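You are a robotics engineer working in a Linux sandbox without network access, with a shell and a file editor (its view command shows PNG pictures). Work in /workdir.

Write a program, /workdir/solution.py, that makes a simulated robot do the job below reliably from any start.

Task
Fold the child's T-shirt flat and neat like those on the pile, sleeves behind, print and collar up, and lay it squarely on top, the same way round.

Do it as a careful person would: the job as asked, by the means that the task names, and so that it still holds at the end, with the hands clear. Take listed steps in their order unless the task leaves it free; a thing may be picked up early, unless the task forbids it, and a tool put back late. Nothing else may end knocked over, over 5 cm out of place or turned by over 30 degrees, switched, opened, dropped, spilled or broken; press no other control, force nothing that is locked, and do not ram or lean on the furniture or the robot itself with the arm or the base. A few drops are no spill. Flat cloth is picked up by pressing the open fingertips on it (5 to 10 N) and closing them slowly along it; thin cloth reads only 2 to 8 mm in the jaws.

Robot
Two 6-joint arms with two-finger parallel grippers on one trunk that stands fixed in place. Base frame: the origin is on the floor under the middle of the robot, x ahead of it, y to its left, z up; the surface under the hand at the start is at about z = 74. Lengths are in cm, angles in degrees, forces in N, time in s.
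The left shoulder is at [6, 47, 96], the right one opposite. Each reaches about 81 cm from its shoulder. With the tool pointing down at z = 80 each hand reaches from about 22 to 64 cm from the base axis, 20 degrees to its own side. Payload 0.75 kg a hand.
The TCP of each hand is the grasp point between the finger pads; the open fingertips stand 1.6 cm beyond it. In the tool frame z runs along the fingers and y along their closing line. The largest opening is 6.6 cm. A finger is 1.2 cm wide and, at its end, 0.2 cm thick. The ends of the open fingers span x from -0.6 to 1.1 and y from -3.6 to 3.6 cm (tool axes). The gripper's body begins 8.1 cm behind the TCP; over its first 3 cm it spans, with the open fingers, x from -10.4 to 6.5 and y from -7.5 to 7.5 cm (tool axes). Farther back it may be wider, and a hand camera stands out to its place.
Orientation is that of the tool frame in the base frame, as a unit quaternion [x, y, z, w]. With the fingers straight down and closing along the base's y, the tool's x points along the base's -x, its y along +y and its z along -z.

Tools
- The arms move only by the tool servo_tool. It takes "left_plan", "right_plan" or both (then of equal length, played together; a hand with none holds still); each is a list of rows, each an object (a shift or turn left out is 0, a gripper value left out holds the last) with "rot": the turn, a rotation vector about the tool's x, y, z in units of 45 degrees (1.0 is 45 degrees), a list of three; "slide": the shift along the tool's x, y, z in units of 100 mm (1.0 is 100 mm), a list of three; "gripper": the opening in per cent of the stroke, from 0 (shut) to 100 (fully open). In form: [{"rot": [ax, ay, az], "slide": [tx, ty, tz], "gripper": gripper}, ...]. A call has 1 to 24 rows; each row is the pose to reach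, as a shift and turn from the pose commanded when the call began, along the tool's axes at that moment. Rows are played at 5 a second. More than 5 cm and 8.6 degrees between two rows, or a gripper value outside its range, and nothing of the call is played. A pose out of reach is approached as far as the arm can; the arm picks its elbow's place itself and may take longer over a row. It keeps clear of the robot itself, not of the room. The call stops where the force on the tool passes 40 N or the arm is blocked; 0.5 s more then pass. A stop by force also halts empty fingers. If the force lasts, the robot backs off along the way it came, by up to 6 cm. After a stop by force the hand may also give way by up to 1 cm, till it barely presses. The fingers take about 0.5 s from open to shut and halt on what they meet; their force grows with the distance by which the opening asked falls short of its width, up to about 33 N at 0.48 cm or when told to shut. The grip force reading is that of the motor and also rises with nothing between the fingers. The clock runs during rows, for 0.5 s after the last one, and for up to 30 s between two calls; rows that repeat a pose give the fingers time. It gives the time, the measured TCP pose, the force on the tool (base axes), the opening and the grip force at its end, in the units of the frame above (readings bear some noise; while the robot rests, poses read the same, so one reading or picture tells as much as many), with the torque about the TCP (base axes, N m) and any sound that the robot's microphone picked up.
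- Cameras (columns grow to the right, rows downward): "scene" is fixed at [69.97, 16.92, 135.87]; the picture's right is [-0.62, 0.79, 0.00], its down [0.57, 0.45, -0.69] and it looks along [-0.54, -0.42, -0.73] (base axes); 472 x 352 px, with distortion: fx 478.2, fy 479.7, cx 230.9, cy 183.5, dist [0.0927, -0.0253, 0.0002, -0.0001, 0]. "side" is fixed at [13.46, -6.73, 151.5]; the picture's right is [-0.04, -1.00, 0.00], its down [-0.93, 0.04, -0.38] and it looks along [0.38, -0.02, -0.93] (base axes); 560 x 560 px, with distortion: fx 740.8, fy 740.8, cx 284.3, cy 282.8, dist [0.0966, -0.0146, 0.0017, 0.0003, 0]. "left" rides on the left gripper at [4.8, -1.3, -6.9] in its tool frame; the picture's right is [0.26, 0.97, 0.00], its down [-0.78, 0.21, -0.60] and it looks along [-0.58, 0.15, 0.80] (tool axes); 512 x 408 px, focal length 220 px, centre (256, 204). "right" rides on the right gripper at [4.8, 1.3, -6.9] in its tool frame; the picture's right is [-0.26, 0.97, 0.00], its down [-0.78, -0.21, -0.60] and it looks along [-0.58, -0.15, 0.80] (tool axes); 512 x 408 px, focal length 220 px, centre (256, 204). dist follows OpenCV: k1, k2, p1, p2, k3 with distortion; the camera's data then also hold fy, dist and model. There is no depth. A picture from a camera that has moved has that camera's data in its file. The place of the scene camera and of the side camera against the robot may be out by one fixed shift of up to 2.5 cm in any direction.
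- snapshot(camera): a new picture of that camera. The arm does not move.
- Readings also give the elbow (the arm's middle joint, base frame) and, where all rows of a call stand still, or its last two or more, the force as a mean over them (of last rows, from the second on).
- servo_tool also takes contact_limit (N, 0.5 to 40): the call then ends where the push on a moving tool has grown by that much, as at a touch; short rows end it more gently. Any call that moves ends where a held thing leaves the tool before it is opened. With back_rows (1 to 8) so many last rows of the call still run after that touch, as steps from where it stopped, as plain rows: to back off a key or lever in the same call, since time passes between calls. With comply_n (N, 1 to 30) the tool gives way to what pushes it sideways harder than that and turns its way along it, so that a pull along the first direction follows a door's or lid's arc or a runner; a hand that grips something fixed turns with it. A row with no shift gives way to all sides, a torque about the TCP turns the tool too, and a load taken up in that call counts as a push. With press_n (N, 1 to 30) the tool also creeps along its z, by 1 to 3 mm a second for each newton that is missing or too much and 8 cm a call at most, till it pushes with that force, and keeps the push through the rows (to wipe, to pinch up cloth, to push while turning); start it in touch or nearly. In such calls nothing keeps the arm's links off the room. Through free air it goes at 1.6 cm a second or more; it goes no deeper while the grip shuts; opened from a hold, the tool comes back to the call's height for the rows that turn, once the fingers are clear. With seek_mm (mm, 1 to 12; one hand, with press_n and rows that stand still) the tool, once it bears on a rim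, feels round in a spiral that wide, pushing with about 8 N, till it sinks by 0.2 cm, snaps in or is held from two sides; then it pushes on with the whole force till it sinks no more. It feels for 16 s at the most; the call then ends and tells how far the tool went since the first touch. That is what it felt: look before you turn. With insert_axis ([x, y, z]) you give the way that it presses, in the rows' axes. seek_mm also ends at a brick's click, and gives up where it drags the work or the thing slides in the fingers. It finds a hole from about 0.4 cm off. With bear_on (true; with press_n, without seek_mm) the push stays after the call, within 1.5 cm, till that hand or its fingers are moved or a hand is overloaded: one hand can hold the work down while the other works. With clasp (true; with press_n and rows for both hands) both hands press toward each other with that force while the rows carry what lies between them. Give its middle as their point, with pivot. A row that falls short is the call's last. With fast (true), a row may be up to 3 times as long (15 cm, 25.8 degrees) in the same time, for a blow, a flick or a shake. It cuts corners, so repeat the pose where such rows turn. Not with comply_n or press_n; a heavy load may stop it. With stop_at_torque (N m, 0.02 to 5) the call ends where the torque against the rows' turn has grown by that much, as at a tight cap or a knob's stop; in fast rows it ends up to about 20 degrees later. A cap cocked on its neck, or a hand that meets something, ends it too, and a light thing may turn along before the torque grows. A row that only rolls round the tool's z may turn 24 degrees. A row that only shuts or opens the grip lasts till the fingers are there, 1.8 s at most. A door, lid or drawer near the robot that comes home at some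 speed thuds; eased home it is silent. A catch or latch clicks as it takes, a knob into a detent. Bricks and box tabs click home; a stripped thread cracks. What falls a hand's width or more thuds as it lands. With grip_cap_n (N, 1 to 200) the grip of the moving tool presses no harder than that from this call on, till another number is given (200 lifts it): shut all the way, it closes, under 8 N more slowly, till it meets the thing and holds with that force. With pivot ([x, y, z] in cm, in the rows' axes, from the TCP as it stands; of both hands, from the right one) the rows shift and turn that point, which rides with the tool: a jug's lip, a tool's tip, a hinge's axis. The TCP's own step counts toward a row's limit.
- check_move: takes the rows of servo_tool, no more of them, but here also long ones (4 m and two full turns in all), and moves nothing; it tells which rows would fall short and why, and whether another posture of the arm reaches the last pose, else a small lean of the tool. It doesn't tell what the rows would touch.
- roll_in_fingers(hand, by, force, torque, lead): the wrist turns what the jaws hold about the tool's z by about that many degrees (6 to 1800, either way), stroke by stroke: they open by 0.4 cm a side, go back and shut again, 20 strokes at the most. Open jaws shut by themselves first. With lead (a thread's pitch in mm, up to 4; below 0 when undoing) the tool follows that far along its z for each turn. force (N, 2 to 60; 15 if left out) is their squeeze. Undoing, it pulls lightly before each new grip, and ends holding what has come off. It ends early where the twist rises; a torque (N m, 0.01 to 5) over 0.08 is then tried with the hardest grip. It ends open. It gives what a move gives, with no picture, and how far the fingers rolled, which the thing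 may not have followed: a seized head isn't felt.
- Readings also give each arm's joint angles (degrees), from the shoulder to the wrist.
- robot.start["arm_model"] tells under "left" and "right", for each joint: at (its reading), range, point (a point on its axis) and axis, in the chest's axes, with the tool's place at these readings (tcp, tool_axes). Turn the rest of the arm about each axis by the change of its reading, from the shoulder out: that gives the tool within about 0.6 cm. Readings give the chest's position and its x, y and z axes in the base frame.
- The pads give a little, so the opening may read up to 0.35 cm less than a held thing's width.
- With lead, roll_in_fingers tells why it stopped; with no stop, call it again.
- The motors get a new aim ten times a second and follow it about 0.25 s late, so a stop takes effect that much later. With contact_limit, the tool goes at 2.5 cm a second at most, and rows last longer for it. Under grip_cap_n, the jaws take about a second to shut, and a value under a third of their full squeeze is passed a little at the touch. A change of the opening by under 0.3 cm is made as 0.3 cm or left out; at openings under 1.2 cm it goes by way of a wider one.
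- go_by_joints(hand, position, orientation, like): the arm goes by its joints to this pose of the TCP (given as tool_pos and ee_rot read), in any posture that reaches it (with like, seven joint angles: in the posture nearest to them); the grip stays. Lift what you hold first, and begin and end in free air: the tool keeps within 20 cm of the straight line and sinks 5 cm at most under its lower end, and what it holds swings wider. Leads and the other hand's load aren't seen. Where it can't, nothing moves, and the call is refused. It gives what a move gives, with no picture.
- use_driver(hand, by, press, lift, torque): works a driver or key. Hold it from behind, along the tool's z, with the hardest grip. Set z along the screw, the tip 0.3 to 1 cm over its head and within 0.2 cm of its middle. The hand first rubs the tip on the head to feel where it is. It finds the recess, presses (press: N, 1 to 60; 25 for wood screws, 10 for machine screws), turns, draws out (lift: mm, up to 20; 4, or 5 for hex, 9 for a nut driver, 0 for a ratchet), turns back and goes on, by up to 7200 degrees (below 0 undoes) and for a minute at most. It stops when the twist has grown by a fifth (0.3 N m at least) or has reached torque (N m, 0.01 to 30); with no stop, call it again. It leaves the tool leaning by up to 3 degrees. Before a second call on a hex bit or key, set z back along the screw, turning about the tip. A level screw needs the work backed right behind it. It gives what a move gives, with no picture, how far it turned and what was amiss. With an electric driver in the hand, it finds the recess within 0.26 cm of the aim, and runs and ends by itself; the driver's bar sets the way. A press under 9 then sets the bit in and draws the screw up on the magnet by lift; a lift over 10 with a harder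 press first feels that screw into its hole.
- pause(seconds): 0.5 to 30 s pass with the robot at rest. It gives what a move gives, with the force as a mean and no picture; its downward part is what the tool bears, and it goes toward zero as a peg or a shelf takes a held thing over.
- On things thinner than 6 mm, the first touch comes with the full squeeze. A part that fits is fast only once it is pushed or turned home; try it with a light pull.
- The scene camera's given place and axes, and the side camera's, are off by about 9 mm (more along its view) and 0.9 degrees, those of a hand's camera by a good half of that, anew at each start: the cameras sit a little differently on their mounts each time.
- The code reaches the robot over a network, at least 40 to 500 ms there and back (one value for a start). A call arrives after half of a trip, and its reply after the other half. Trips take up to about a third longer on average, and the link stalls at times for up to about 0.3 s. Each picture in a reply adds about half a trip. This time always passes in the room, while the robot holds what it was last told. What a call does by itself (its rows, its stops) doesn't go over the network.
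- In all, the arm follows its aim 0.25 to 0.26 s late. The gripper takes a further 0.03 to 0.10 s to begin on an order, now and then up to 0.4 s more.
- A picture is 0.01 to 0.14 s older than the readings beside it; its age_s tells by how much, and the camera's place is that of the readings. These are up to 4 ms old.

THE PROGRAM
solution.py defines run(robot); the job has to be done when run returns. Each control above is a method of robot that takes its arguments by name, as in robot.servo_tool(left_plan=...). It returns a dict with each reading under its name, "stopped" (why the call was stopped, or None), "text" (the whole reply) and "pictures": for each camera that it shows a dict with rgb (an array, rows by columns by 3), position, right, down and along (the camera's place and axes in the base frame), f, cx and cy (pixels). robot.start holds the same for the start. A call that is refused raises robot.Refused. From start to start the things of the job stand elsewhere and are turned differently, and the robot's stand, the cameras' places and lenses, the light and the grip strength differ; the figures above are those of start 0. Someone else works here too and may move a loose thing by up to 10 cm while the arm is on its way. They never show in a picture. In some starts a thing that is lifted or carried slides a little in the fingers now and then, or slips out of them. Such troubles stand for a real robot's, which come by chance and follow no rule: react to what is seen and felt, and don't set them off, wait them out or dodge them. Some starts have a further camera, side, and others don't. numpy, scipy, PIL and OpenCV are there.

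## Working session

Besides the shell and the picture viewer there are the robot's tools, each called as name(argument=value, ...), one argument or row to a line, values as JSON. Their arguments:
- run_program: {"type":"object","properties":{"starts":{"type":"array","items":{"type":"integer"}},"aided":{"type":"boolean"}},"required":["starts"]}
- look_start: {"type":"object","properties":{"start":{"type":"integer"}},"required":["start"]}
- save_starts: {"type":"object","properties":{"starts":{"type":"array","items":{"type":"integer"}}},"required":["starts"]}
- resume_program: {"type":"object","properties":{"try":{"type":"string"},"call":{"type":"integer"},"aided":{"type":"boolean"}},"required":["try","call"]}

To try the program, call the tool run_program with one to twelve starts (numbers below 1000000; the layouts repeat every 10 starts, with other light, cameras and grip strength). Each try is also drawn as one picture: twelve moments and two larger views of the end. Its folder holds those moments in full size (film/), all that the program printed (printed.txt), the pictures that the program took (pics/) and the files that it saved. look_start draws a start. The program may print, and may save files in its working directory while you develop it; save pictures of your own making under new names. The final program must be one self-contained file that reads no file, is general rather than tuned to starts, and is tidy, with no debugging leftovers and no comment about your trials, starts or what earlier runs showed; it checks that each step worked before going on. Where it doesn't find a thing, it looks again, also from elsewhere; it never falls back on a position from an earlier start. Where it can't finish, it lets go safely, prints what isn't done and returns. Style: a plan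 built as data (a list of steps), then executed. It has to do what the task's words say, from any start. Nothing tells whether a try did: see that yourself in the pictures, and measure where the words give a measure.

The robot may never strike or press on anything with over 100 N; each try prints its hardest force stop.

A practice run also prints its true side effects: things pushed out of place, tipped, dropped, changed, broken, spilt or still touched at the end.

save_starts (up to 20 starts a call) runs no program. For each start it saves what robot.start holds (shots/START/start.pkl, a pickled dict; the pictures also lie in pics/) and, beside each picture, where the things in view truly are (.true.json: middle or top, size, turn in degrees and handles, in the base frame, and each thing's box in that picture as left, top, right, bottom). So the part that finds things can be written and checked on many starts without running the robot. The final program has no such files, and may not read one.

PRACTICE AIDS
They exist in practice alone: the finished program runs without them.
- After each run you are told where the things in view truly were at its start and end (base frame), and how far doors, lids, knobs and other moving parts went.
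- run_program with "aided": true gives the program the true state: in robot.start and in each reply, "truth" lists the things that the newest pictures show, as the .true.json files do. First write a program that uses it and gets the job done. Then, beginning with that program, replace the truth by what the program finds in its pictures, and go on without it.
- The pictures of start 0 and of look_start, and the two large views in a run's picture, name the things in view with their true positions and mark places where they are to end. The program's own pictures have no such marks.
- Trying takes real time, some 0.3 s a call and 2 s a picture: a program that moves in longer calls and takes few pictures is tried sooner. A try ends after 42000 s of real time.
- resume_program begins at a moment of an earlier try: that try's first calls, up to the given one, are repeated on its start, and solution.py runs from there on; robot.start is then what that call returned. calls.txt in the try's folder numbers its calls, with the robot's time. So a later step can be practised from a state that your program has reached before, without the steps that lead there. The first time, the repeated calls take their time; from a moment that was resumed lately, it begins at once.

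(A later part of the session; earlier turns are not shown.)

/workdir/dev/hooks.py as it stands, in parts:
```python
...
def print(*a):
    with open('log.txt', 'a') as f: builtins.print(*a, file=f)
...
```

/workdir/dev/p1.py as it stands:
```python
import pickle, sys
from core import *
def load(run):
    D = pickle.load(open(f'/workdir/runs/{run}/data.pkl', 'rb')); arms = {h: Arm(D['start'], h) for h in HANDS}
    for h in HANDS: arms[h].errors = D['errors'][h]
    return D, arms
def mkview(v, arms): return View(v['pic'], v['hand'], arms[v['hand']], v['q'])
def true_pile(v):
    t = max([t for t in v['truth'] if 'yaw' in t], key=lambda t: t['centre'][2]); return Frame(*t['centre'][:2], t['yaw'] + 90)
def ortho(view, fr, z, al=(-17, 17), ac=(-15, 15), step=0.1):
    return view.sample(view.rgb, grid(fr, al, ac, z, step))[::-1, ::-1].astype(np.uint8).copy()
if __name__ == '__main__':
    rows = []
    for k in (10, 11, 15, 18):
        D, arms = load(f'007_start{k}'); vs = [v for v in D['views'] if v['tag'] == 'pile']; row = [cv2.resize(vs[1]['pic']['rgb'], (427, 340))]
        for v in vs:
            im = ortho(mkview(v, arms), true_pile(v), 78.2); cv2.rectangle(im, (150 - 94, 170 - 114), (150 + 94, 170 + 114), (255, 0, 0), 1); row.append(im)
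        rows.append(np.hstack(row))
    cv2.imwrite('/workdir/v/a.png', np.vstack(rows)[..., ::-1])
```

View /workdir/v/a.png

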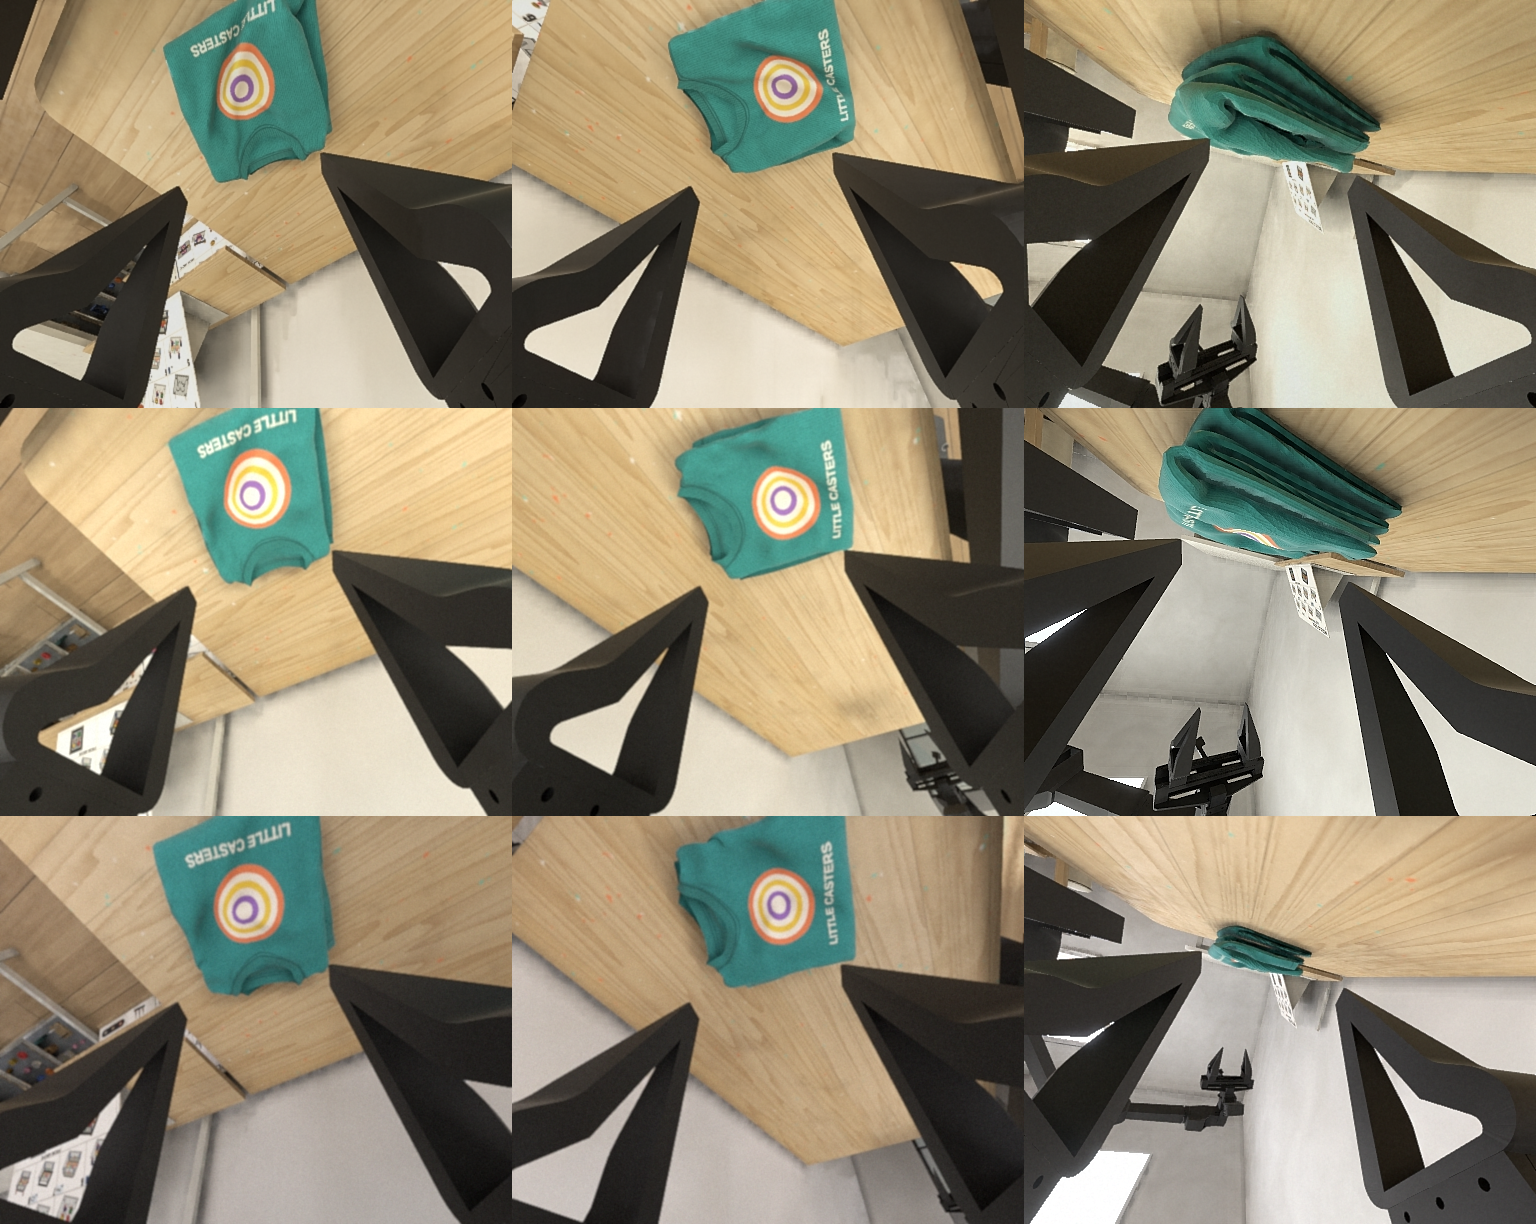

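```bash
cd /workdir/dev; python3 - <<'E'
from p1 import *
import json
for run in ('010_start11','010_start12','010_start15'):
    D,arms=load(run)
    v=[v for v in D['views'] if v['tag'].startswith('laid')][-1]
    print(run, json.dumps(v['truth']))
E
cat ../runs/010_start12/printed.txt; cat ../runs/010_start12/calls.txt | tail -40 | cut -c1-200; grep -v '^\[' ../runs/010_start11/log.txt | tail -12 | cut -c1-300;  grep -v '^\[' ../runs/010_start15/log.txt | tail -12 | cut -c1-300
```

```text
010_start11 [{"name": "teal class t-shirt", "centre": [43.3, -32.5, 79.5], "corners": [[31.5, -36.6, 79.1], [48.2, -45.9, 80.4], [55.5, -26.8, 78.0], [38.7, -19.9, 80.2]], "top_z": 82.4, "own_corners": [[51.9, -33.4, 79.1], [49.4, -40.4, 79.1], [47.9, -39.0, 78.9], [48.4, -28.0, 79.0]], "lies_open": 0.29, "neck": [52.8, -37.2, 78.3]}, {"name": "folded class t-shirt", "centre": [45.1, -32.9, 77.1], "size": [18.9, 22.9, 2.1], "yaw": -117.0, "tilt": 0, "foot_top_z": [76.1, 78.2]}, {"name": "folded class t-shirt", "centre": [46.1, -32.3, 75.0], "size": [18.9, 22.9, 2.1], "yaw": -121.0, "tilt": 0, "foot_top_z": [73.8, 76.2]}]
010_start12 [{"name": "teal class t-shirt", "centre": [41.5, -31.7, 79.4], "corners": [[30.3, -37.5, 79.4], [49.5, -43.1, 79.4], [53.8, -26.5, 79.8], [34.6, -20.4, 79.1]], "top_z": 81.5, "own_corners": [[51.0, -31.7, 79.2], [48.0, -38.3, 79.0], [45.4, -28.1, 79.9], [46.8, -29.3, 79.0]], "lies_open": 0.27, "neck": [52.1, -34.9, 78.3]}, {"name": "folded class t-shirt", "centre": [43.3, -32.3, 77.1], "size": [18.9, 22.9, 2.1], "yaw": -106.0, "tilt": 0, "foot_top_z": [76.1, 78.2]}, {"name": "folded class t-shirt", "centre": [44.3, -32.2, 75.0], "size": [18.9, 22.9, 2.1], "yaw": -109.0, "tilt": 0, "foot_top_z": [73.8, 76.2]}]
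010_start15 [{"name": "teal class t-shirt", "centre": [49.4, -56.1, 79.5], "corners": [[37.8, -62.4, 79.9], [56.4, -68.2, 79.2], [62.1, -51.0, 79.0], [42.4, -44.1, 79.7]], "top_z": 81.7, "own_corners": [[58.3, -54.3, 79.1], [56.0, -61.1, 79.6], [52.8, -54.3, 80.6], [54.9, -51.5, 79.1]], "lies_open": 0.29, "neck": [59.9, -60.1, 78.3]}, {"name": "folded class t-shirt", "centre": [51.1, -57.3, 77.1], "size": [18.9, 22.9, 2.1], "yaw": -102.0, "tilt": 0, "foot_top_z": [76.1, 78.2]}, {"name": "folded class t-shirt", "centre": [52.1, -56.3, 75.0], "size": [18.9, 22.9, 2.1], "yaw": -108.0, "tilt": 0, "foot_top_z": [73.8, 76.2]}]
80 130.1 s snapshot
81 130.4 s snapshot
82 135.8 s servo_tool
83 141.1 s servo_tool
84 141.3 s snapshot
85 145.1 s servo_tool
86 146.2 s servo_tool
87 147.3 s servo_tool
88 150.4 s servo_tool
89 151.9 s servo_tool
90 154.1 s servo_tool
91 154.3 s snapshot
92 156.4 s servo_tool
93 157.5 s servo_tool
94 158.6 s servo_tool
95 161.9 s servo_tool
96 162.1 s snapshot
97 164.1 s servo_tool
98 164.3 s snapshot
99 164.6 s snapshot
100 164.9 s snapshot
101 167.5 s servo_tool
102 167.7 s snapshot
103 168.0 s snapshot
104 168.2 s snapshot
105 170.5 s servo_tool
106 170.6 s snapshot
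107 170.9 s snapshot
108 171.2 s snapshot
109 172.4 s servo_tool
110 172.6 s snapshot
111 175.2 s servo_tool
112 177.1 s servo_tool
113 177.3 s snapshot
114 180.5 s servo_tool
115 180.7 s snapshot
116 181.0 s snapshot
117 181.3 s snapshot
118 184.5 s servo_tool
119 184.7 s snapshot
FIT half carry guess (25.8, -0.1) heading 178.6 -> (25.8, -0.4) heading 176.9 [] n 71 share 1.0 out [-0.33  0.25] TRUE corners [[47.7, 0.6], [47.6, -5.7], [25.9, 3.2], [28.2, -4.2]] neck [23.3, -1.0, 98.3] top 99.6 open 0.32
RELEASE half release TRUE corners [[48.1, 0.6], [48.0, -5.6], [45.8, -4.7], [43.1, 4.1]] neck [43.8, -2.0, 78.1] top 78.6 open 0.26
FIT half look guess (39.7, -1.2) heading -3.1 -> (39.8, -0.9) heading -7.1 [22.05 19.1 ] n 290 share 0.71 out [-2.25  1.04] TRUE corners [[47.9, 0.4], [47.9, -5.6], [45.7, -4.7], [43.0, 4.1]] neck [49.9, -2.6, 74.3] top 78.4 open 0.28
SEARCH (45.0, -32.0) heading -30.0 0.8050246238708496
FIT pile look guess (45.0, -32.0) heading -30.0 -> (45.2, -32.0) heading -28.4 [] n 156 share 0.89 out [-1.21  0.21] TRUE corners [[47.9, 0.4], [47.9, -5.6], [45.7, -4.7], [43.0, 4.1]] neck [49.9, -2.6, 74.3] top 78.4 open 0.28
FIT dock look guess (57.1, -10.0) heading -28.4 -> (54.6, -6.5) heading -5.1 [21.68 19.06] n 129 share 0.66 out [-1.82  1.41] TRUE corners [[62.1, -4.9], [62.5, -10.9], [60.2, -10.1], [57.1, -1.2]] neck [64.4, -7.9, 74.3] top 78.2 open 0.27
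PINCH tow pinch True {'right': (0.78, 'tilt', 13.0)}
WATCH {'right': 0.67} TRUE corners [[61.1, -11.4], [60.8, -15.7], [59.1, -14.1], [56.2, -8.5]] neck [62.7, -14.0, 79.7] top 89.2 open 0.19
WATCH {'right': 0.67} TRUE corners [[55.1, -25.5], [53.6, -30.0], [52.3, -28.2], [50.9, -21.7]] neck [55.5, -28.8, 79.4] top 89.7 open 0.19
WATCH {'right': 0.67} TRUE corners [[51.9, -33.4], [49.5, -38.9], [47.9, -37.4], [48.4, -28.0]] neck [52.6, -36.8, 78.4] top 84.5 open 0.26
RELEASE tow release TRUE corners [[51.9, -33.3], [49.9, -38.8], [48.3, -37.3], [48.5, -28.0]] neck [52.8, -36.6, 78.3] top 83.2 open 0.26
LAID laid (45.2, -32.0) heading -28.4 [([45.1, -32.9, 77.1], -27.0), ([46.1, -32.3, 75.0], -31.0)] TRUE corners [[51.9, -33.4], [49.4, -40.4], [47.9, -39.0], [48.4, -28.0]] neck [52.8, -37.2, 78.3] top 82.4 open 0.29
FIT half carry guess (25.8, 0.1) heading 178.4 -> (25.2, -0.4) heading 176.5 [] n 67 share 0.93 out [-0.19  0.85] TRUE corners [[47.8, 1.3], [46.8, -5.7], [25.9, 4.5], [29.2, -3.8]] neck [23.4, -0.3, 98.4] top 100.2 open 0.31
RELEASE half release TRUE corners [[46.8, 2.0], [46.4, -4.1], [41.4, 1.0], [42.3, 3.3]] neck [43.2, -2.0, 77.9] top 78.9 open 0.25
FIT half look guess (39.1, -1.2) heading -3.5 -> (40.0, -2.3) heading 5.3 [22.79 19.22] n 258 share 0.69 out [-1.84  1.29] TRUE corners [[46.8, 1.8], [46.6, -3.9], [41.3, 0.8], [42.3, 3.3]] neck [49.9, -2.5, 74.3] top 78.1 open 0.28
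SEARCH (52.0, -56.0) heading -20.0 0.7354936003684998
FIT pile look guess (52.0, -56.0) heading -20.0 -> (51.5, -55.6) heading -16.0 [] n 152 share 0.96 out [-0.77  0.32] TRUE corners [[46.8, 1.8], [46.6, -3.9], [41.3, 0.8], [42.3, 3.3]] neck [49.9, -2.5, 74.3] top 78.1 open 0.28
FIT dock look guess (58.4, -31.6) heading -16.0 -> (58.3, -29.6) heading -7.3 [23.49 19.25] n 141 share 0.74 out [-2.7   0.85] TRUE corners [[65.4, -27.1], [63.9, -32.9], [59.9, -26.9], [61.5, -24.5]] neck [67.4, -32.2, 74.2] top 77.6 open 0.29
PINCH tow pinch True {'right': (0.69, 'tilt', 12.4)}
WATCH {'right': 0.66} TRUE corners [[63.6, -33.9], [62.4, -37.7], [58.2, -33.1], [59.6, -31.4]] neck [65.7, -38.5, 78.1] top 88.0 open 0.2
WATCH {'right': 0.66} TRUE corners [[60.3, -46.5], [58.7, -50.8], [55.0, -45.1], [56.4, -43.9]] neck [61.9, -51.3, 78.6] top 88.2 open 0.21
WATCH {'right': 0.66} TRUE corners [[58.3, -54.3], [56.0, -60.6], [52.8, -54.1], [54.9, -51.5]] neck [59.8, -59.9, 78.3] top 84.5 open 0.27
RELEASE tow release TRUE corners [[58.3, -54.3], [56.1, -60.7], [52.8, -54.1], [54.9, -51.5]] neck [59.8, -59.9, 78.3] top 82.4 open 0.27
LAID laid (51.5, -55.6) heading -16.0 [([51.1, -57.3, 77.1], -12.0), ([52.1, -56.3, 75.0], -18.0)] TRUE corners [[58.3, -54.3], [56.0, -61.1], [52.8, -54.3], [54.9, -51.5]] neck [59.9, -60.1, 78.3] top 81.7 open 0.29
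```

```bash
cd /workdir/dev; grep '^\[' ../runs/010_start12/log.txt | cut -c1-260
```

```text
[1] survey look t=1.9 real=5 | l p=[ 39.4 16.2 103.5] e=[-0. 0.2 -0. ] re=[0.1 0. 0.2] F=[-10.6, 9.9, -6.4] w=6.6 g=0.1 | r p=[ 39.7 -26. 103.2] e=[ 0.3 0. -0.3] re=[ 0.2 0.1 -0.2] F=[10.9, 6.9, 2.1] w=6.6 g=0.1
[4] survey look t=5.7 real=8 | l p=[56.5 30.5 87.5] e=[-0.3 0.1 0. ] re=[0. 0.8 0.4] F=[-16.5, 5.0, -0.5] w=6.6 g=0.1 | r p=[35.3 -4. 87.7] e=[-0.1 -0.3 0.2] re=[ 0.1 0. -0.1] F=[-8.9, -13.1, 0.0] w=6.6 g=0.1
[7] survey look t=9.6 real=9 | l p=[56.2 27.2 92.1] e=[-0.2 0. -1.6] re=[ 0.4 1.9 -0.1] F=[0.8, 0.2, -7.2] w=6.6 g=0.1 | r p=[53.5 -8.5 87.7] e=[-0.3 -0.1 0.2] re=[ 0. 0.5 -0.3] F=[-12.0, -10.2, 0.3] w=6.6 g=0.0
[10] survey look t=13.2 real=7 | l p=[32.9 26.5 85.3] e=[ 0.1 -0.1 -0.2] re=[ 0.4 0.3 -0.1] F=[9.0, -6.3, -3.0] w=6.6 g=0.1 | r p=[51.3 -9.8 93.6] e=[-0.1 -0.3 -1.6] re=[-0.9 1.4 -0.3] F=[3.3, 2.8, -6.9] w=6.6 g=0.1
[13] turned slide t=24.5 real=25 | l p=[60.7 25. 80. ] e=[-0.2 -0.1 0. ] re=[0. 0.4 0.2] F=[-21.7, 8.1, 0.3] w=0.0 g=24.7 | r p=[32.6 -3.6 80.7] e=[0.2 0.3 0.7] re=[ 0.6 -0.7 0.3] F=[1.7, 2.3, 4.1] w=0.0 g=25.4
[14] turned slide t=25.6 real=4 | l p=[60.7 25. 76. ] e=[-0.2 -0.2 0. ] re=[0. 0.4 0.2] F=[-14.7, 5.7, 2.9] w=0.0 g=24.9 | r p=[32.6 -3.5 76.7] e=[0.2 0.3 0.7] re=[ 0.4 -0.4 0.1] F=[-0.2, 0.5, 4.3] w=0.0 g=24.9
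[15] turned slide t=26.7 real=13 | l p=[60.8 25.2 74.3] e=[-0.1 0. -0. ] re=[0.1 0.6 0.3] F=[-19.9, 7.0, 4.0] w=0.0 g=24.8 | r p=[32.5 -3.6 74.5] e=[0.1 0.2 0.2] re=[ 0.7 -0.6 0.1] F=[1.0, 2.3, 8.5] w=0.0 g=25.0
[16] turned slide t=31.2 real=178 press | l p=[40.4 29.1 74. ] e=[ 1.7 0.1 -0.3] re=[-0.9 -1.5 0.5] F=[10.7, -4.0, 9.7] w=0.0 g=24.2 | r p=[57.8 -8.4 74.7] e=[-0.6 0.4 0.4] re=[0.6 0.2 0.1] F=[-11.5, -7.9, 8.3] w=0.0 g=24.9
[17] turned slide t=32.8 real=38 | l p=[39. 35.8 82.9] e=[ 0.4 -0.2 -0.4] re=[-0.4 0.2 0.2] F=[8.7, -3.0, -5.2] w=0.0 g=24.9 | r p=[ 58.1 -16.4 83.3] e=[-0.3 -0.5 -0. ] re=[-0.2 1.3 -0.4] F=[18.7, 9.9, -4.0] w=0.0 g=25.4
[18] turned look t=35.3 real=7 | l p=[38.8 25.9 99.2] e=[ 0. 0.2 -0.3] re=[-0.1 0.3 0.3] F=[-6.6, 4.7, -5.0] w=6.58 g=0.0 | r p=[ 34.2 -4. 100.1] e=[-0.4 -0.3 0.2] re=[-1.1 0.4 0.3] F=[0.0, 0.6, -5.1] w=6.6 g=0.1
[21] near pinch t=39.6 real=8 | l p=[30.1 27. 80.5] e=[ 0.5 -0.2 0.4] re=[-0.4 -0.7 0.3] F=[2.6, -1.4, 5.4] w=5.57 g=0.0 | r p=[28.1 -4. 81.8] e=[-0.1 -0.1 1.8] re=[ 0.6 -0.4 -0.3] F=[0.5, -1.0, 5.3] w=5.28 g=0.1
[22] near pinch t=40.7 real=3 | l p=[30.2 27. 76.5] e=[ 0.6 -0.3 0.4] re=[-0.2 -0.6 0.5] F=[1.2, -1.7, 4.5] w=5.57 g=0.0 | r p=[28.1 -3.9 78. ] e=[-0.1 0. 1.9] re=[ 0.7 -0.4 -0. ] F=[1.1, 2.2, 3.3] w=5.28 g=0.0
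[23] near pinch t=41.8 real=11 | l p=[29.7 27.2 74.4] e=[ 0. -0. 0.] re=[-0.5 -0.4 0.1] F=[1.5, -1.5, 3.6] w=5.57 g=0.2 | r p=[28.1 -3.8 74.4] e=[-0.1 0.1 -0. ] re=[ 0.7 -0.2 0.1] F=[0.1, -0.3, 5.7] w=5.28 g=0.0
[24] near pinch t=45.2 real=164 press | l p=[32.4 26.9 74. ] e=[-0.5 -0.2 -0.3] re=[-0.3 -0.3 -0.2] F=[-7.4, 2.8, 5.4] w=0.33 g=7.1 | r p=[30.7 -4.4 74.5] e=[-0.7 0.5 0.1] re=[ 1. -0.6 0.8] F=[-6.7, -6.3, 10.3] w=0.35 g=7.0
[27] near carry t=49.7 real=175 | l p=[51.8 21.5 75.6] e=[-0.3 -0.1 0.1] re=[ 0. 0.4 -0. ] F=[-13.6, 6.3, 2.9] w=0.31 g=6.7 | r p=[36.7 -6.7 76.3] e=[-0.4 -0.2 0.8] re=[-0.2 -0.4 0.3] F=[-8.0, -9.4, 3.5] w=0.33 g=6.5
[28] near carry t=50.8 real=55 | l p=[52.3 21.6 75.5] e=[ 0.2 0. -0. ] re=[-0.1 0.1 -0. ] F=[-15.1, 7.5, 2.8] w=0.31 g=6.6 | r p=[37. -6.4 75.4] e=[-0.1 0. -0.1] re=[-0.3 -0.3 0.3] F=[-7.8, -9.3, 3.3] w=0.33 g=6.4
[31] near release t=53.9 real=96 | l p=[56. 19.6 81. ] e=[ 0.1 0.4 -1.9] re=[0.8 1.8 0.1] F=[5.5, -3.2, -5.8] w=2.97 g=0.1 | r p=[41.1 -8.1 81.2] e=[-0.3 -0.3 -1.7] re=[-1. 0.8 -0. ] F=[0.1, 0.1, -5.9] w=2.99 g=0.2
[32] near look t=56.7 real=8 | l p=[48.2 23.3 98.6] e=[ 0.4 -0.1 -0.9] re=[0.1 0.6 0.2] F=[16.0, -9.0, 2.2] w=6.58 g=0.0 | r p=[37. -5. 99.2] e=[-0.2 -0.4 -0.9] re=[-1. 0.8 -0.1] F=[0.9, 1.9, -5.8] w=6.6 g=0.0
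[35] dragged slide t=59.1 real=5 | l p=[47.3 24.7 80.6] e=[ 0.3 -0.4 0.6] re=[-0.4 -0.3 0.3] F=[2.3, -1.0, 3.9] w=0.0 g=26.3 | r p=[37.3 -5.5 81.1] e=[-0.4 0. 1.1] re=[ 0.6 -0.5 0.3] F=[1.5, 1.7, 3.8] w=0.0 g=25.7
[36] dragged slide t=60.2 real=3 | l p=[47.3 24.7 76.5] e=[ 0.3 -0.4 0.5] re=[-0.2 -0.2 0.2] F=[1.6, -0.9, 4.5] w=0.0 g=26.0 | r p=[37.4 -5.4 77.1] e=[-0.3 0.1 1.1] re=[ 0.5 -0.6 0.2] F=[1.4, 1.8, 4.7] w=0.0 g=26.2
[37] dragged slide t=61.4 real=19 | l p=[47. 24.9 74.3] e=[ 0. -0.1 0. ] re=[-0.3 -0.4 0.2] F=[2.2, -1.9, 4.4] w=0.0 g=26.0 | r p=[37.6 -5.5 74.6] e=[-0. 0. 0.3] re=[ 0.6 -0.6 0.3] F=[-5.8, -6.9, 10.0] w=0.0 g=25.7
[38] dragged slide t=65.0 real=189 press | l p=[27.1 26.6 74.2] e=[ 1.1 -0.4 -0.1] re=[-1.3 -1.5 0.2] F=[8.3, -5.6, 11.5] w=0.0 g=26.1 | r p=[27.5 -5.9 74.6] e=[1.5 0.1 0.3] re=[ 1.6 -1.2 -1.2] F=[8.4, 9.1, 9.2] w=0.0 g=26.3
[39] dragged slide t=66.5 real=47 | l p=[26.3 33.6 83.1] e=[ 0.3 -0.4 -0.2] re=[-0.2 -0.1 0.1] F=[6.8, -4.7, -4.0] w=0.0 g=25.8 | r p=[ 25.8 -13.1 83. ] e=[-0.2 -0.1 -0.3] re=[-0.4 -0.3 -0.3] F=[6.9, 9.7, -3.7] w=0.0 g=25.7
[40] dragged look t=68.3 real=5 | l p=[29.6 25.1 99.2] e=[-0.1 0.1 -0.3] re=[-0.1 -0. -0.1] F=[-6.3, 6.2, -4.7] w=6.6 g=0.1 | r p=[28.7 -2.6 99.7] e=[-0.3 -0.4 0.1] re=[ 0. -0.3 -0.1] F=[-7.8, -14.4, -6.2] w=6.6 g=0.0
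[43] far pinch t=72.9 real=10 | l p=[56.2 22.7 80. ] e=[-0.1 -0. -0.1] re=[-0.1 0.2 -0.1] F=[-19.2, 9.5, 0.6] w=5.3 g=0.1 | r p=[48.1 -7.8 80.2] e=[-0.6 -0.3 0.1] re=[-0. 0.2 0. ] F=[-15.0, -13.1, 2.2] w=5.39 g=0.0
[44] far pinch t=74.0 real=3 | l p=[56.6 22.5 76.5] e=[ 0.2 -0.2 0.4] re=[-0.3 -0.2 0.1] F=[2.5, -1.8, 3.9] w=5.3 g=0.0 | r p=[48.1 -7.7 76.3] e=[-0.5 -0.2 0.2] re=[0.1 0.4 0. ] F=[-13.7, -13.2, 2.6] w=5.39 g=0.0
[45] far pinch t=75.1 real=10 | l p=[56.3 22.6 74.3] e=[-0.1 -0.1 -0.1] re=[-0.2 -0.1 0.1] F=[-0.8, 0.6, 3.8] w=5.3 g=0.0 | r p=[48.6 -7.4 74.6] e=[-0.1 0.1 0.2] re=[0.1 0.3 0.2] F=[-15.0, -12.2, 4.0] w=5.39 g=0.0
[46] far pinch t=78.4 real=128 press | l p=[53.9 23.4 73.9] e=[ 0.8 -0.1 -0.4] re=[-1. -1.7 0.2] F=[15.4, -6.5, 9.5] w=0.4 g=5.5 | r p=[46.9 -7.2 74.5] e=[1.6 0.3 0.2] re=[ 1.8 -1.6 -0.6] F=[15.0, 10.6, 9.4] w=0.37 g=4.2
[49] far carry t=82.9 real=134 | l p=[31.7 23. 76.8] e=[ 0.4 -0.3 0.8] re=[-0.3 -0.6 0.3] F=[1.5, -1.9, 4.3] w=0.37 g=4.9 | r p=[38.9 -7.8 75.7] e=[-0.2 -0.2 0.2] re=[ 0.2 0.1 -0.2] F=[5.6, 6.9, 0.3] w=0.35 g=4.3
[50] far carry t=84.0 real=34 | l p=[31.2 23.4 75.9] e=[-0. 0. -0.1] re=[-0.3 -0.6 0.2] F=[2.2, -1.1, 3.9] w=0.37 g=4.2 | r p=[38.9 -7.7 75.7] e=[-0.2 -0.2 0.2] re=[ 0.3 0. -0.1] F=[-7.9, -10.8, 3.0] w=0.35 g=4.7
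[53] far release t=87.2 real=72 | l p=[26.4 22.7 82.3] e=[-0.5 0.6 -1.1] re=[ 0.7 0.5 -0.1] F=[-1.4, 0.3, -7.4] w=2.99 g=0.1 | r p=[35.2 -7.9 82.3] e=[-0.3 -0.3 -1.2] re=[-0.9 0.5 0.1] F=[0.6, 0.9, -6.2] w=2.99 g=0.0
[54] far look t=91.0 real=8 | l p=[28.2 24.8 99.2] e=[-0.2 -0. -0.3] re=[0.8 0.6 0.2] F=[0.7, -1.3, -6.0] w=6.38 g=0.0 | r p=[27.9 -2.3 99.2] e=[-0.3 -0.3 -0.4] re=[-0.7 0.2 0. ] F=[-2.9, -5.9, -5.5] w=6.6 g=0.1
[57] strip slide t=93.4 real=4 | l p=[33.1 30.5 80.8] e=[ 0.3 -0.4 0.8] re=[-0.5 -0.6 0.1] F=[2.3, -1.1, 3.7] w=0.0 g=25.6 | r p=[33.1 5.1 80.5] e=[-0.6 -0.3 0.5] re=[-0.4 -0.2 0.4] F=[-9.0, -16.3, 1.6] w=0.0 g=25.8
[58] strip slide t=94.5 real=3 | l p=[33.2 30.4 76.7] e=[ 0.3 -0.4 0.7] re=[-0.4 -0.7 0.1] F=[1.6, -0.9, 4.3] w=0.0 g=25.6 | r p=[33.4 5.5 76.8] e=[-0.2 0.1 0.8] re=[ 0.4 -0.6 0.1] F=[0.7, 1.1, 3.9] w=0.0 g=25.7
[59] strip slide t=95.6 real=13 | l p=[32.9 30.8 74.3] e=[-0. -0.1 -0. ] re=[-0.4 -0.8 0.1] F=[3.0, -0.4, 3.7] w=0.0 g=25.4 | r p=[33.8 5.4 74.5] e=[0.2 0. 0.2] re=[ 0.6 -0.7 -0. ] F=[1.1, 1.5, 6.8] w=0.0 g=25.7
[60] strip slide t=100.8 real=170 press | l p=[28.5 -0.5 73.8] e=[ 0.2 0.5 -0.5] re=[-0.1 -0.6 -0. ] F=[-6.5, 13.5, 7.2] w=0.0 g=25.5 | r p=[54.4 -0.5 74.9] e=[-0.8 0.5 0.6] re=[0.8 0.1 0.4] F=[-13.4, -9.7, 8.0] w=0.0 g=25.1
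[61] strip slide t=102.3 real=32 | l p=[28.4 5.9 83.2] e=[ 0.1 -0.1 -0.1] re=[0.9 0. 0.1] F=[6.7, -13.5, -2.7] w=0.0 g=25.3 | r p=[54.6 -8.9 83.2] e=[-0.6 -0.9 -0.1] re=[-0.6 1.1 -0.2] F=[15.2, 11.8, -3.1] w=0.0 g=25.5
[62] strip look t=107.5 real=11 | l p=[39.9 7. 98.3] e=[-0.2 -0.1 -0.5] re=[ 1.3 0.8 -0.1] F=[-2.0, 1.6, -5.9] w=6.56 g=0.0 | r p=[ 36.1 -12.8 99.6] e=[-0.5 -0.5 0.7] re=[-0. 0.2 -0.1] F=[7.9, 9.0, -0.2] w=6.6 g=0.1
[65] half pinch t=110.4 real=4 | l p=[29.1 5.7 81.2] e=[ 0.4 -0.2 1. ] re=[-0. -0.7 0.3] F=[1.1, -2.6, 3.9] w=5.96 g=0.0 | r p=[27.7 -8.2 82. ] e=[-0.4 -0.4 1.8] re=[ 0.6 -0.5 -0.2] F=[2.2, 0.9, 4.1] w=5.9 g=0.1
[66] half pinch t=111.5 real=3 | l p=[29.1 5.7 77.2] e=[ 0.3 -0.2 1.1] re=[-0.1 -0.8 -0.1] F=[1.6, -3.6, 4.6] w=5.96 g=0.0 | r p=[27.8 -8.1 78. ] e=[-0.3 -0.3 1.9] re=[ 0.6 -0.6 0. ] F=[2.4, 0.7, 4.0] w=5.9 g=0.0
[67] half pinch t=112.6 real=14 | l p=[28.9 5.8 74.5] e=[ 0.2 -0.1 0. ] re=[-0.1 -0.4 0.2] F=[2.2, -2.7, 4.9] w=5.96 g=0.1 | r p=[27.7 -7.8 74.6] e=[-0.4 -0. 0.1] re=[ 1.1 -0.5 0.7] F=[-5.8, -6.1, 11.0] w=5.9 g=0.0
[68] half pinch t=116.0 real=125 press | l p=[31.6 4.6 74. ] e=[-0.7 -0.5 -0.3] re=[-0.3 -0.5 -0.5] F=[-8.1, 8.6, 10.2] w=0.59 g=11.1 | r p=[31. -7. 74.7] e=[-0.7 0.4 0.3] re=[ 0.9 -0.5 0.7] F=[-7.5, -5.6, 11.4] w=0.4 g=32.5
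[71] half carry t=119.5 real=148 | l p=[25.1 5.8 97.4] e=[-0.1 0. -0.6] re=[ 1.4 0.6 -0.5] F=[0.5, -1.9, -7.0] w=0.48 g=32.9 | r p=[23.9 -7.7 97.6] e=[-0.8 -0.3 -0.4] re=[-0.4 -0.2 0.2] F=[1.2, 2.6, -6.9] w=0.4 g=33.0
[74] half carry t=123.6 real=220 | l p=[44.6 5. 77.1] e=[-0.3 -0.2 0.7] re=[ 0.2 0. -0.2] F=[-15.1, 8.5, 2.5] w=0.48 g=32.7 | r p=[42.8 -7.9 77.3] e=[-1. 0.1 0.9] re=[ 0.5 -0.4 0.3] F=[-10.7, -6.0, 3.0] w=0.4 g=32.8
[75] half carry t=124.7 real=69 | l p=[44.9 5.1 76.3] e=[-0. -0.1 -0.1] re=[ 0.2 0. -0.4] F=[-15.7, 10.0, 4.2] w=0.48 g=33.2 | r p=[43.9 -7.8 76.4] e=[0.1 0.1 0. ] re=[ 0.8 -0.2 0.1] F=[-11.5, -6.1, 3.6] w=0.4 g=33.3
[78] half release t=127.8 real=112 | l p=[49.3 5.2 81.9] e=[-0.1 0.3 -1.9] re=[ 1.1 1.8 -0.1] F=[1.8, -1.9, -5.3] w=2.99 g=0.0 | r p=[48.1 -8.7 82. ] e=[-0.2 -0.3 -1.8] re=[-0.3 1.6 0.2] F=[-0.2, 1.3, -7.0] w=2.99 g=0.1
[79] half look t=129.9 real=22 | l p=[35.2 7.9 98.9] e=[ 0. -0.4 -0.1] re=[ 0.4 0.6 -0.1] F=[8.0, -11.8, 1.3] w=6.6 g=0.0 | r p=[ 30.8 -12. 99.2] e=[-0.6 0.1 0.3] re=[ 0.7 0.4 -0.2] F=[6.6, 8.3, 0.6] w=6.56 g=0.0
[82] pile t=135.8 real=12 | l p=[40.1 31.7 87. ] e=[ 0.1 -0.3 1. ] re=[ 0. -0.6 0. ] F=[0.3, -1.0, 4.0] w=6.6 g=0.1
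[83] pile look t=141.1 real=12 | r p=[ 41.9 -34.8 101.4] e=[-1.1 -0.2 0.4] re=[ 0.8 0.1 -0.2] F=[-10.8, -2.3, -5.1] w=6.56 g=0.1
[85] dock slide t=145.1 real=9 | r p=[34.8 -2.2 81.6] e=[-0.8 -0.2 0.6] re=[ 0.2 -0.3 -0.1] F=[-8.7, -13.7, 1.1] w=5.96 g=0.0
[86] dock slide t=146.2 real=8 | r p=[35. -1.9 78.2] e=[-0.6 0.1 1.2] re=[ 0.4 -0.4 0.2] F=[1.1, 2.1, 3.9] w=5.96 g=0.0
[87] dock slide t=147.3 real=44 | r p=[35.4 -2. 75.3] e=[-0.1 -0. 0. ] re=[ 0.4 -0.3 0.2] F=[-7.7, -10.8, 6.9] w=5.96 g=0.1
[88] dock slide t=150.4 real=223 press | r p=[45.7 -8.1 75.2] e=[-0.6 0.9 -0.1] re=[ 1.1 -0.6 1.2] F=[-12.8, -8.9, 7.9] w=5.96 g=0.0
[89] dock slide t=151.9 real=84 | r p=[ 45.7 -16.4 83.9] e=[-0.6 -0.5 -0.4] re=[-0.7 0.9 -0.3] F=[13.9, 10.5, -1.7] w=5.96 g=0.1
[90] dock look t=154.1 real=11 | r p=[ 41.6 -10.4 101.3] e=[-0.8 -0.3 -0.7] re=[-0.9 1.1 0. ] F=[0.5, 0.6, -5.9] w=6.56 g=0.0
[92] tow pinch t=156.4 real=5 | r p=[ 47.6 -15.1 81.9] e=[-0.6 -0. 1.2] re=[ 0.5 -0.3 0.1] F=[1.8, 1.4, 4.4] w=6.56 g=0.0
[93] tow pinch t=157.5 real=3 | r p=[ 47.6 -15. 77.7] e=[-0.6 0. 1. ] re=[ 0.5 -0.1 0.1] F=[1.5, 1.2, 3.7] w=6.56 g=0.1
[94] tow pinch t=158.6 real=24 | r p=[ 47.9 -15.2 75. ] e=[-0.4 -0.1 -0. ] re=[ 0.2 0.4 -0.3] F=[-13.2, -8.7, 9.7] w=6.6 g=1.2
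[95] tow pinch t=161.9 real=173 press | r p=[ 49.8 -11.8 74.8] e=[ 0.7 -0.3 0.4] re=[ 1.1 -0.6 -0.6] F=[-11.8, -10.2, 9.2] w=0.64 g=20.4
[97] tow carry t=164.1 real=108 | r p=[ 47.6 -13.9 88. ] e=[-1. -0.5 -1. ] re=[-0.5 1.3 0.1] F=[1.3, 1.6, -7.2] w=0.62 g=19.6
[101] tow carry t=167.5 real=105 | r p=[ 43.9 -27.3 88.1] e=[-0.8 -0.1 -0.1] re=[0.1 1.2 0.1] F=[13.0, 6.8, -2.7] w=0.62 g=19.7
[105] tow carry t=170.5 real=79 | r p=[ 40.9 -37.6 81.7] e=[-0.6 0.1 1. ] re=[ 1.1 -0.1 -0. ] F=[1.6, 0.2, 4.6] w=0.62 g=19.4
[109] tow carry t=172.4 real=45 | r p=[ 41.5 -37.8 79.2] e=[-0.1 -0.1 0. ] re=[ 1. -0.5 -0. ] F=[-1.0, 0.0, 8.2] w=0.62 g=20.0
[111] tow release t=175.2 real=121 | r p=[ 39.7 -41.5 85.7] e=[-0.7 -0.2 -1.3] re=[ 0.7 1.3 -0.1] F=[-0.2, 0.4, -6.4] w=4.51 g=0.1
[112] laid look t=177.1 real=6 | r p=[ 40.7 -32.2 104. ] e=[-1. -0.6 0.5] re=[ 0.9 0.2 -0.2] F=[-10.0, -3.9, -6.9] w=6.6 g=0.0
[114] laid look t=180.5 real=8 | r p=[ 41.7 -34. 104. ] e=[-1.1 -0.4 0.5] re=[ 0.6 0.4 -0.3] F=[-11.2, -2.6, -5.0] w=6.6 g=0.0
[118] profile t=184.5 real=10 | l p=[ 41.1 -14. 84.5] e=[-0.1 -0. 0.5] re=[ 0.4 0.1 -0. ] F=[-11.1, 12.3, 4.9] w=6.6 g=0.0
```

```bash
cd /workdir/dev; R=16 N=380 python3 look.py ../v/a.png 4 '^half look' 010_start11 010_start12 010_start15 010_start0; R=16 N=380 python3 look.py ../v/b.png 4 '^dock look' 010_start11 010_start12 010_start15;  R=26 N=380 python3 look.py ../v/c.png 4 '^strip look' 010_start11 010_start12 010_start15 010_start0; python3 -c "
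import cv2,numpy as np
cv2.imwrite('../v/a.png',np.vstack([cv2.imread('../v/%s.png'%k) for k in 'cab']))"; grep -H "FIT dock\|FIT half look" ../runs/009_*/log.txt | cut -c1-130
```

```text
../runs/009_start0/log.txt:FIT half look guess (38.5, 0.4) heading -3.2 -> (41.7, 0.4) heading -3.8 [23.67 15.78] n 267 share 0.6 
../runs/009_start0/log.txt:FIT dock look guess (70.2, -37.0) heading 16.6 -> (70.5, -34.5) heading 22.5 [24.91 16.4 ] n 132 share 
../runs/009_start1/log.txt:FIT half look guess (38.5, 1.6) heading -4.7 -> (41.2, 1.3) heading -4.5 [24.03 16.63] n 262 share 0.73
../runs/009_start1/log.txt:FIT dock look guess (57.2, -10.0) heading -28.4 -> (56.4, -8.6) heading -22.9 [23.97 16.87] n 130 share
../runs/009_start10/log.txt:FIT half look guess (38.0, 0.9) heading -4.4 -> (40.4, 0.8) heading -5.3 [22.85 16.66] n 269 share 0.5
../runs/009_start10/log.txt:FIT dock look guess (34.9, -21.3) heading 16.3 -> (35.8, -19.7) heading 17.3 [22.56 16.34] n 154 share
../runs/009_start16/log.txt:FIT half look guess (39.1, -0.5) heading -2.9 -> (41.7, -0.5) heading -2.6 [23.78 16.73] n 244 share 0
../runs/009_start16/log.txt:FIT dock look guess (30.3, -28.4) heading 19.6 -> (32.4, -27.0) heading 9.8 [20.39 16.98] n 152 share 
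../runs/009_start2/log.txt:FIT half look guess (37.9, 0.2) heading -3.2 -> (41.2, 0.3) heading -3.6 [24.33 16.56] n 231 share 0.68
../runs/009_start2/log.txt:FIT dock look guess (50.8, -8.4) heading -17.6 -> (51.9, -7.2) heading -14.6 [20.5  16.65] n 141 share 
../runs/009_start3/log.txt:FIT half look guess (40.1, 0.9) heading -5.5 -> (41.9, 1.0) heading -7.2 [22.71 16.  ] n 308 share 0.56
../runs/009_start3/log.txt:FIT dock look guess (47.8, -16.1) heading -15.1 -> (47.6, -14.8) heading -11.3 [22.75 16.24] n 158 shar
../runs/009_start4/log.txt:FIT half look guess (37.9, -1.1) heading -1.5 -> (39.8, -0.8) heading -3.6 [23.32 16.46] n 239 share 0.
../runs/009_start4/log.txt:FIT dock look guess (36.6, -12.0) heading 27.4 -> (36.5, -10.7) heading 27.8 [23.26 16.59] n 140 share 
../runs/009_start5/log.txt:FIT half look guess (38.7, -0.3) heading -1.9 -> (40.5, -0.3) heading -1.7 [23.36 16.31] n 275 share 0.
../runs/009_start5/log.txt:FIT dock look guess (57.7, -31.6) heading -15.5 -> (59.4, -30.3) heading -11.5 [20.59 16.31] n 157 shar
../runs/009_start7/log.txt:FIT half look guess (39.3, 1.5) heading -2.5 -> (43.2, 1.4) heading -1.4 [24.24 16.98] n 269 share 0.63
../runs/009_start7/log.txt:FIT dock look guess (69.7, -37.6) heading 24.7 -> (68.6, -35.9) heading 31.1 [24.08 17.4 ] n 140 share 
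../runs/009_start8/log.txt:FIT half look guess (36.9, -0.7) heading -3.3 -> (39.8, -1.1) heading -3.8 [23.77 16.9 ] n 255 share 0.
../runs/009_start8/log.txt:FIT dock look guess (42.9, -2.9) heading -1.3 -> (42.1, -2.0) heading 0.2 [22.79 16.65] n 138 share 0.7
../runs/009_start9/log.txt:FIT half look guess (38.4, 1.5) heading -1.4 -> (41.3, 1.5) heading -3.9 [23.93 16.2 ] n 250 share 0.67
../runs/009_start9/log.txt:FIT dock look guess (66.5, -26.2) heading 17.5 -> (65.8, -25.3) heading 17.7 [22.82 16.14] n 156 share 
```

View /workdir/v/a.png

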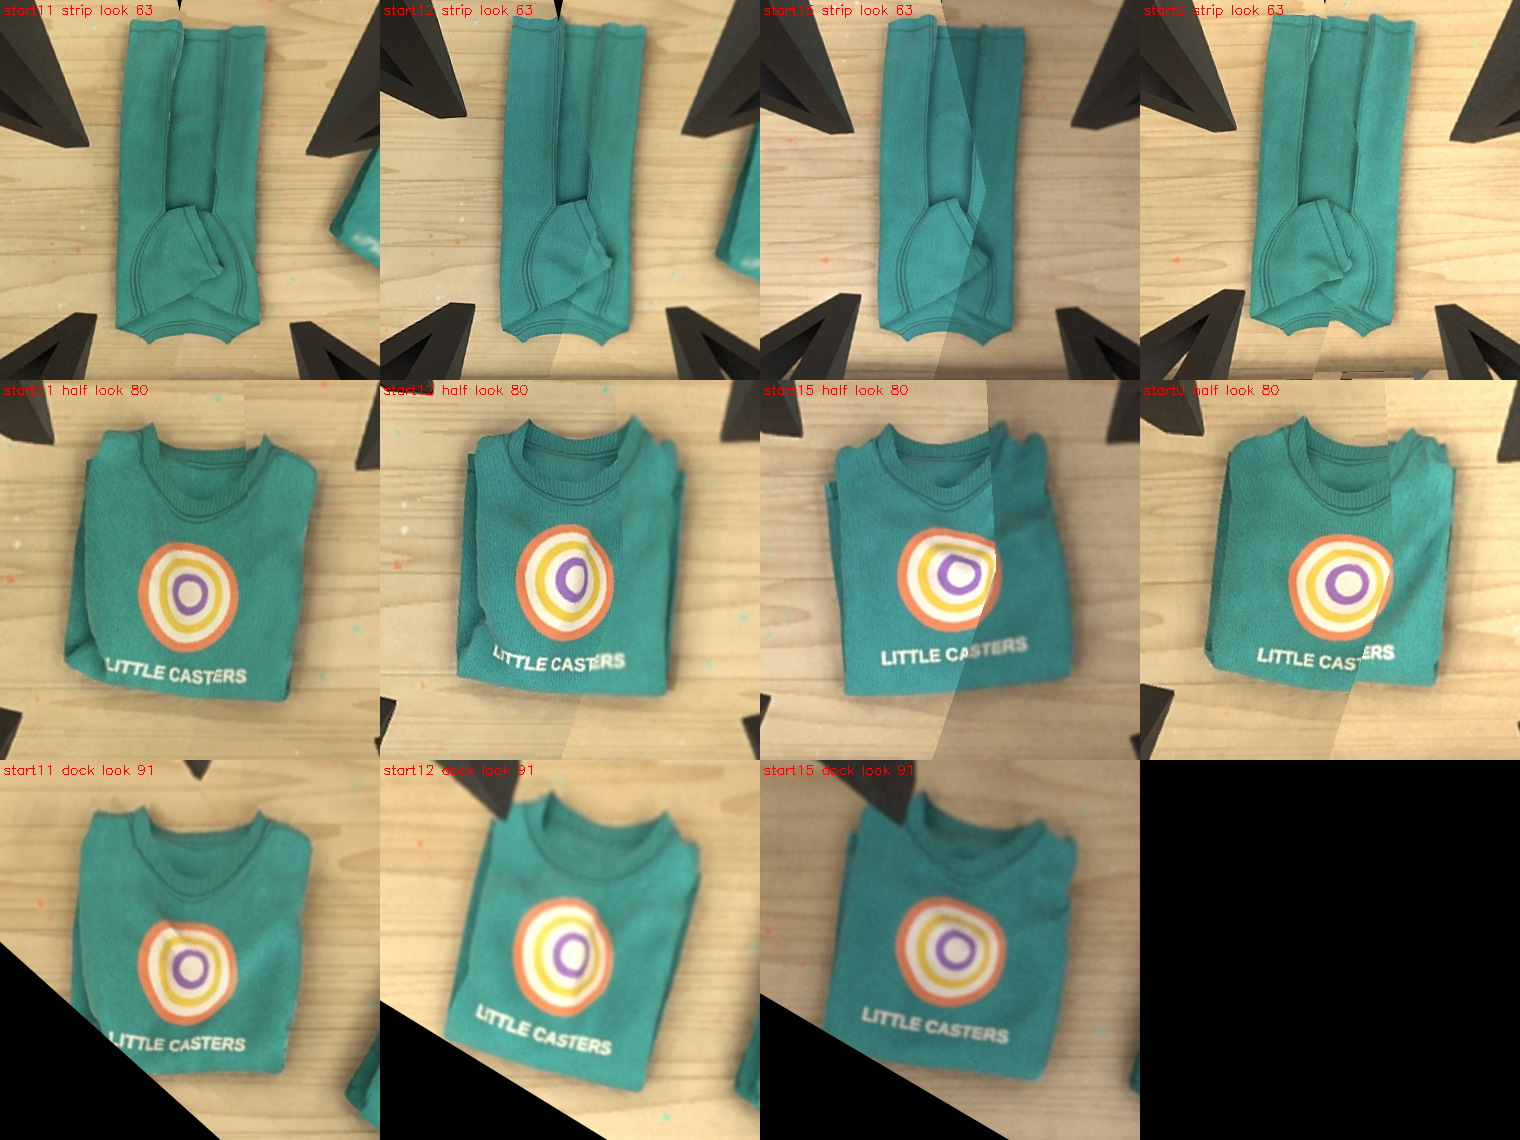

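```bash
cd /workdir/dev; cat v9.py | head -8; for r in ../runs/009_* ../runs/010_*; do echo -n "$(basename $r) "; grep "FIT strip look\|FIT half look\|FIT dock look\|LAID" $r/log.txt | sed -E 's/^(FIT )?([a-zA-Z]+) .* top ([0-9.]+) .*/\2 \3/' | tr '\n' ' '; echo; done; python3 - <<'E'
from p1 import *
ims=[]
for run in ('010_start11','010_start12','010_start15','010_start0'):
    D,arms=load(run)
    vs=[v for v in D['views'] if v['tag'] in ('half carry','half release')]
    ims.append(np.hstack([cv2.resize(v['pic']['rgb'],(384,306)) for v in vs[:4]]))
cv2.imwrite('../v/a.png',np.vstack(ims)[...,::-1])
E
```

```text
VAR = {1: {}, 2: dict(tow_bias=8, tow_depth=3.8, lay_lean=0, sh_bias=2), 3: dict(tow_bias=20, tow_lift=7, sh_bias=6, short=2.6, lag=0.0), 4: dict(tow_lift=12, tow_depth=3.5, lay_lean=20, touch=(-6, -4), lag=1.0),
       5: dict(tow_bias=8, tow_depth=5, tow_lift=7, sh_depth=3.3, short=2.8, hem_brush=3, hem_rise=1.5), 8: dict(tow_bias=3, tow_depth=4, via=17.5, lay_z=3.0, touch=(-7, 0)),
       10: dict(tow_depth=3, tow_bias=14, tow_brush=3, sh_in=1.0, lay_z=1.8, hem_brush=1), 16: dict(tow_z=2, tow_open=3, tow_brush=0, tow_along=0, lay_brush=4.5, touch=(2, -5), side_depth=2.8, side_open=4.8),
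       0: dict(tow="spine", tow_lift=10, tow_depth=4, touch=(-7, 0)), 6: dict(tow="spine", tow_lift=7, tow_depth=3.2, tow_bias=8, lay_lean=8, sh_depth=4.4, short=3.8),
       7: dict(tow="spine", tow_lift=13, tow_depth=4.5, touch=(-6, -3), via=21.5), 9: dict(tow="spine", tow_lift=8.5, tow_depth=3.5, tow_bias=20, lay_lean=20, sh_bias=2, lag=1.0)}
def extra(job):
    inspect(job, 'laid', ((90, 30, 0), (0, 30, 0), (0, 18, 35)))
    k = start_id(job.hands.robot); J['step'] = 'nudge'
009_start0 strip 76.5 half 78.3 dock 78.0 LAID 81.8 LAID 81.8 
009_start1 strip 76.5 half 78.1 dock 77.9 LAID 82.3 LAID 82.1 
009_start10 strip 76.5 half 78.1 dock 77.7 LAID 82.7 LAID 82.6 
009_start16 strip 76.5 half 77.6 dock 77.7 LAID 82.6 LAID 82.2 
009_start2 strip 76.3 half 77.9 dock 77.9 LAID 82.2 LAID 81.8 
009_start3 strip 76.4 half 79.1 dock 79.0 LAID 81.4 LAID 81.2 
009_start4 strip 77.6 half 78.0 dock 77.7 LAID 81.7 LAID 81.8 
009_start5 strip 76.5 half 78.6 dock 78.4 LAID 82.3 LAID 82.1 
009_start6 
009_start7 strip 76.3 half 77.4 dock 77.3 LAID 81.7 LAID 81.5 
009_start8 strip 76.3 half 77.9 dock 78.0 LAID 82.6 LAID 82.2 
009_start9 strip 76.7 half 78.3 dock 77.9 LAID 82.0 LAID 81.9 
010_start0 strip 76.5 half 77.8 LAID 82.6 
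010_start1 strip 76.6 half 78.3 LAID 84.4 
010_start11 strip 76.4 half 78.4 dock 78.2 LAID 82.4 
010_start12 strip 76.5 half 78.4 dock 77.6 LAID 81.5 
010_start13 strip 76.5 half 77.6 dock 79.9 LAID 85.3 
010_start14 strip 76.4 half 77.7 dock 79.8 LAID 84.0 
010_start15 strip 76.2 half 78.1 dock 77.6 LAID 81.7 
010_start18 strip 76.6 half 78.1 dock 80.2 LAID 83.3 
010_start4 strip 76.4 half 77.2 LAID 83.4 
010_start5 strip 76.3 half 79.0 LAID 83.5 
010_start6 strip 76.6 half 78.5 LAID 84.9 
010_start9 strip 76.4 half 77.8 LAID 83.6 
```

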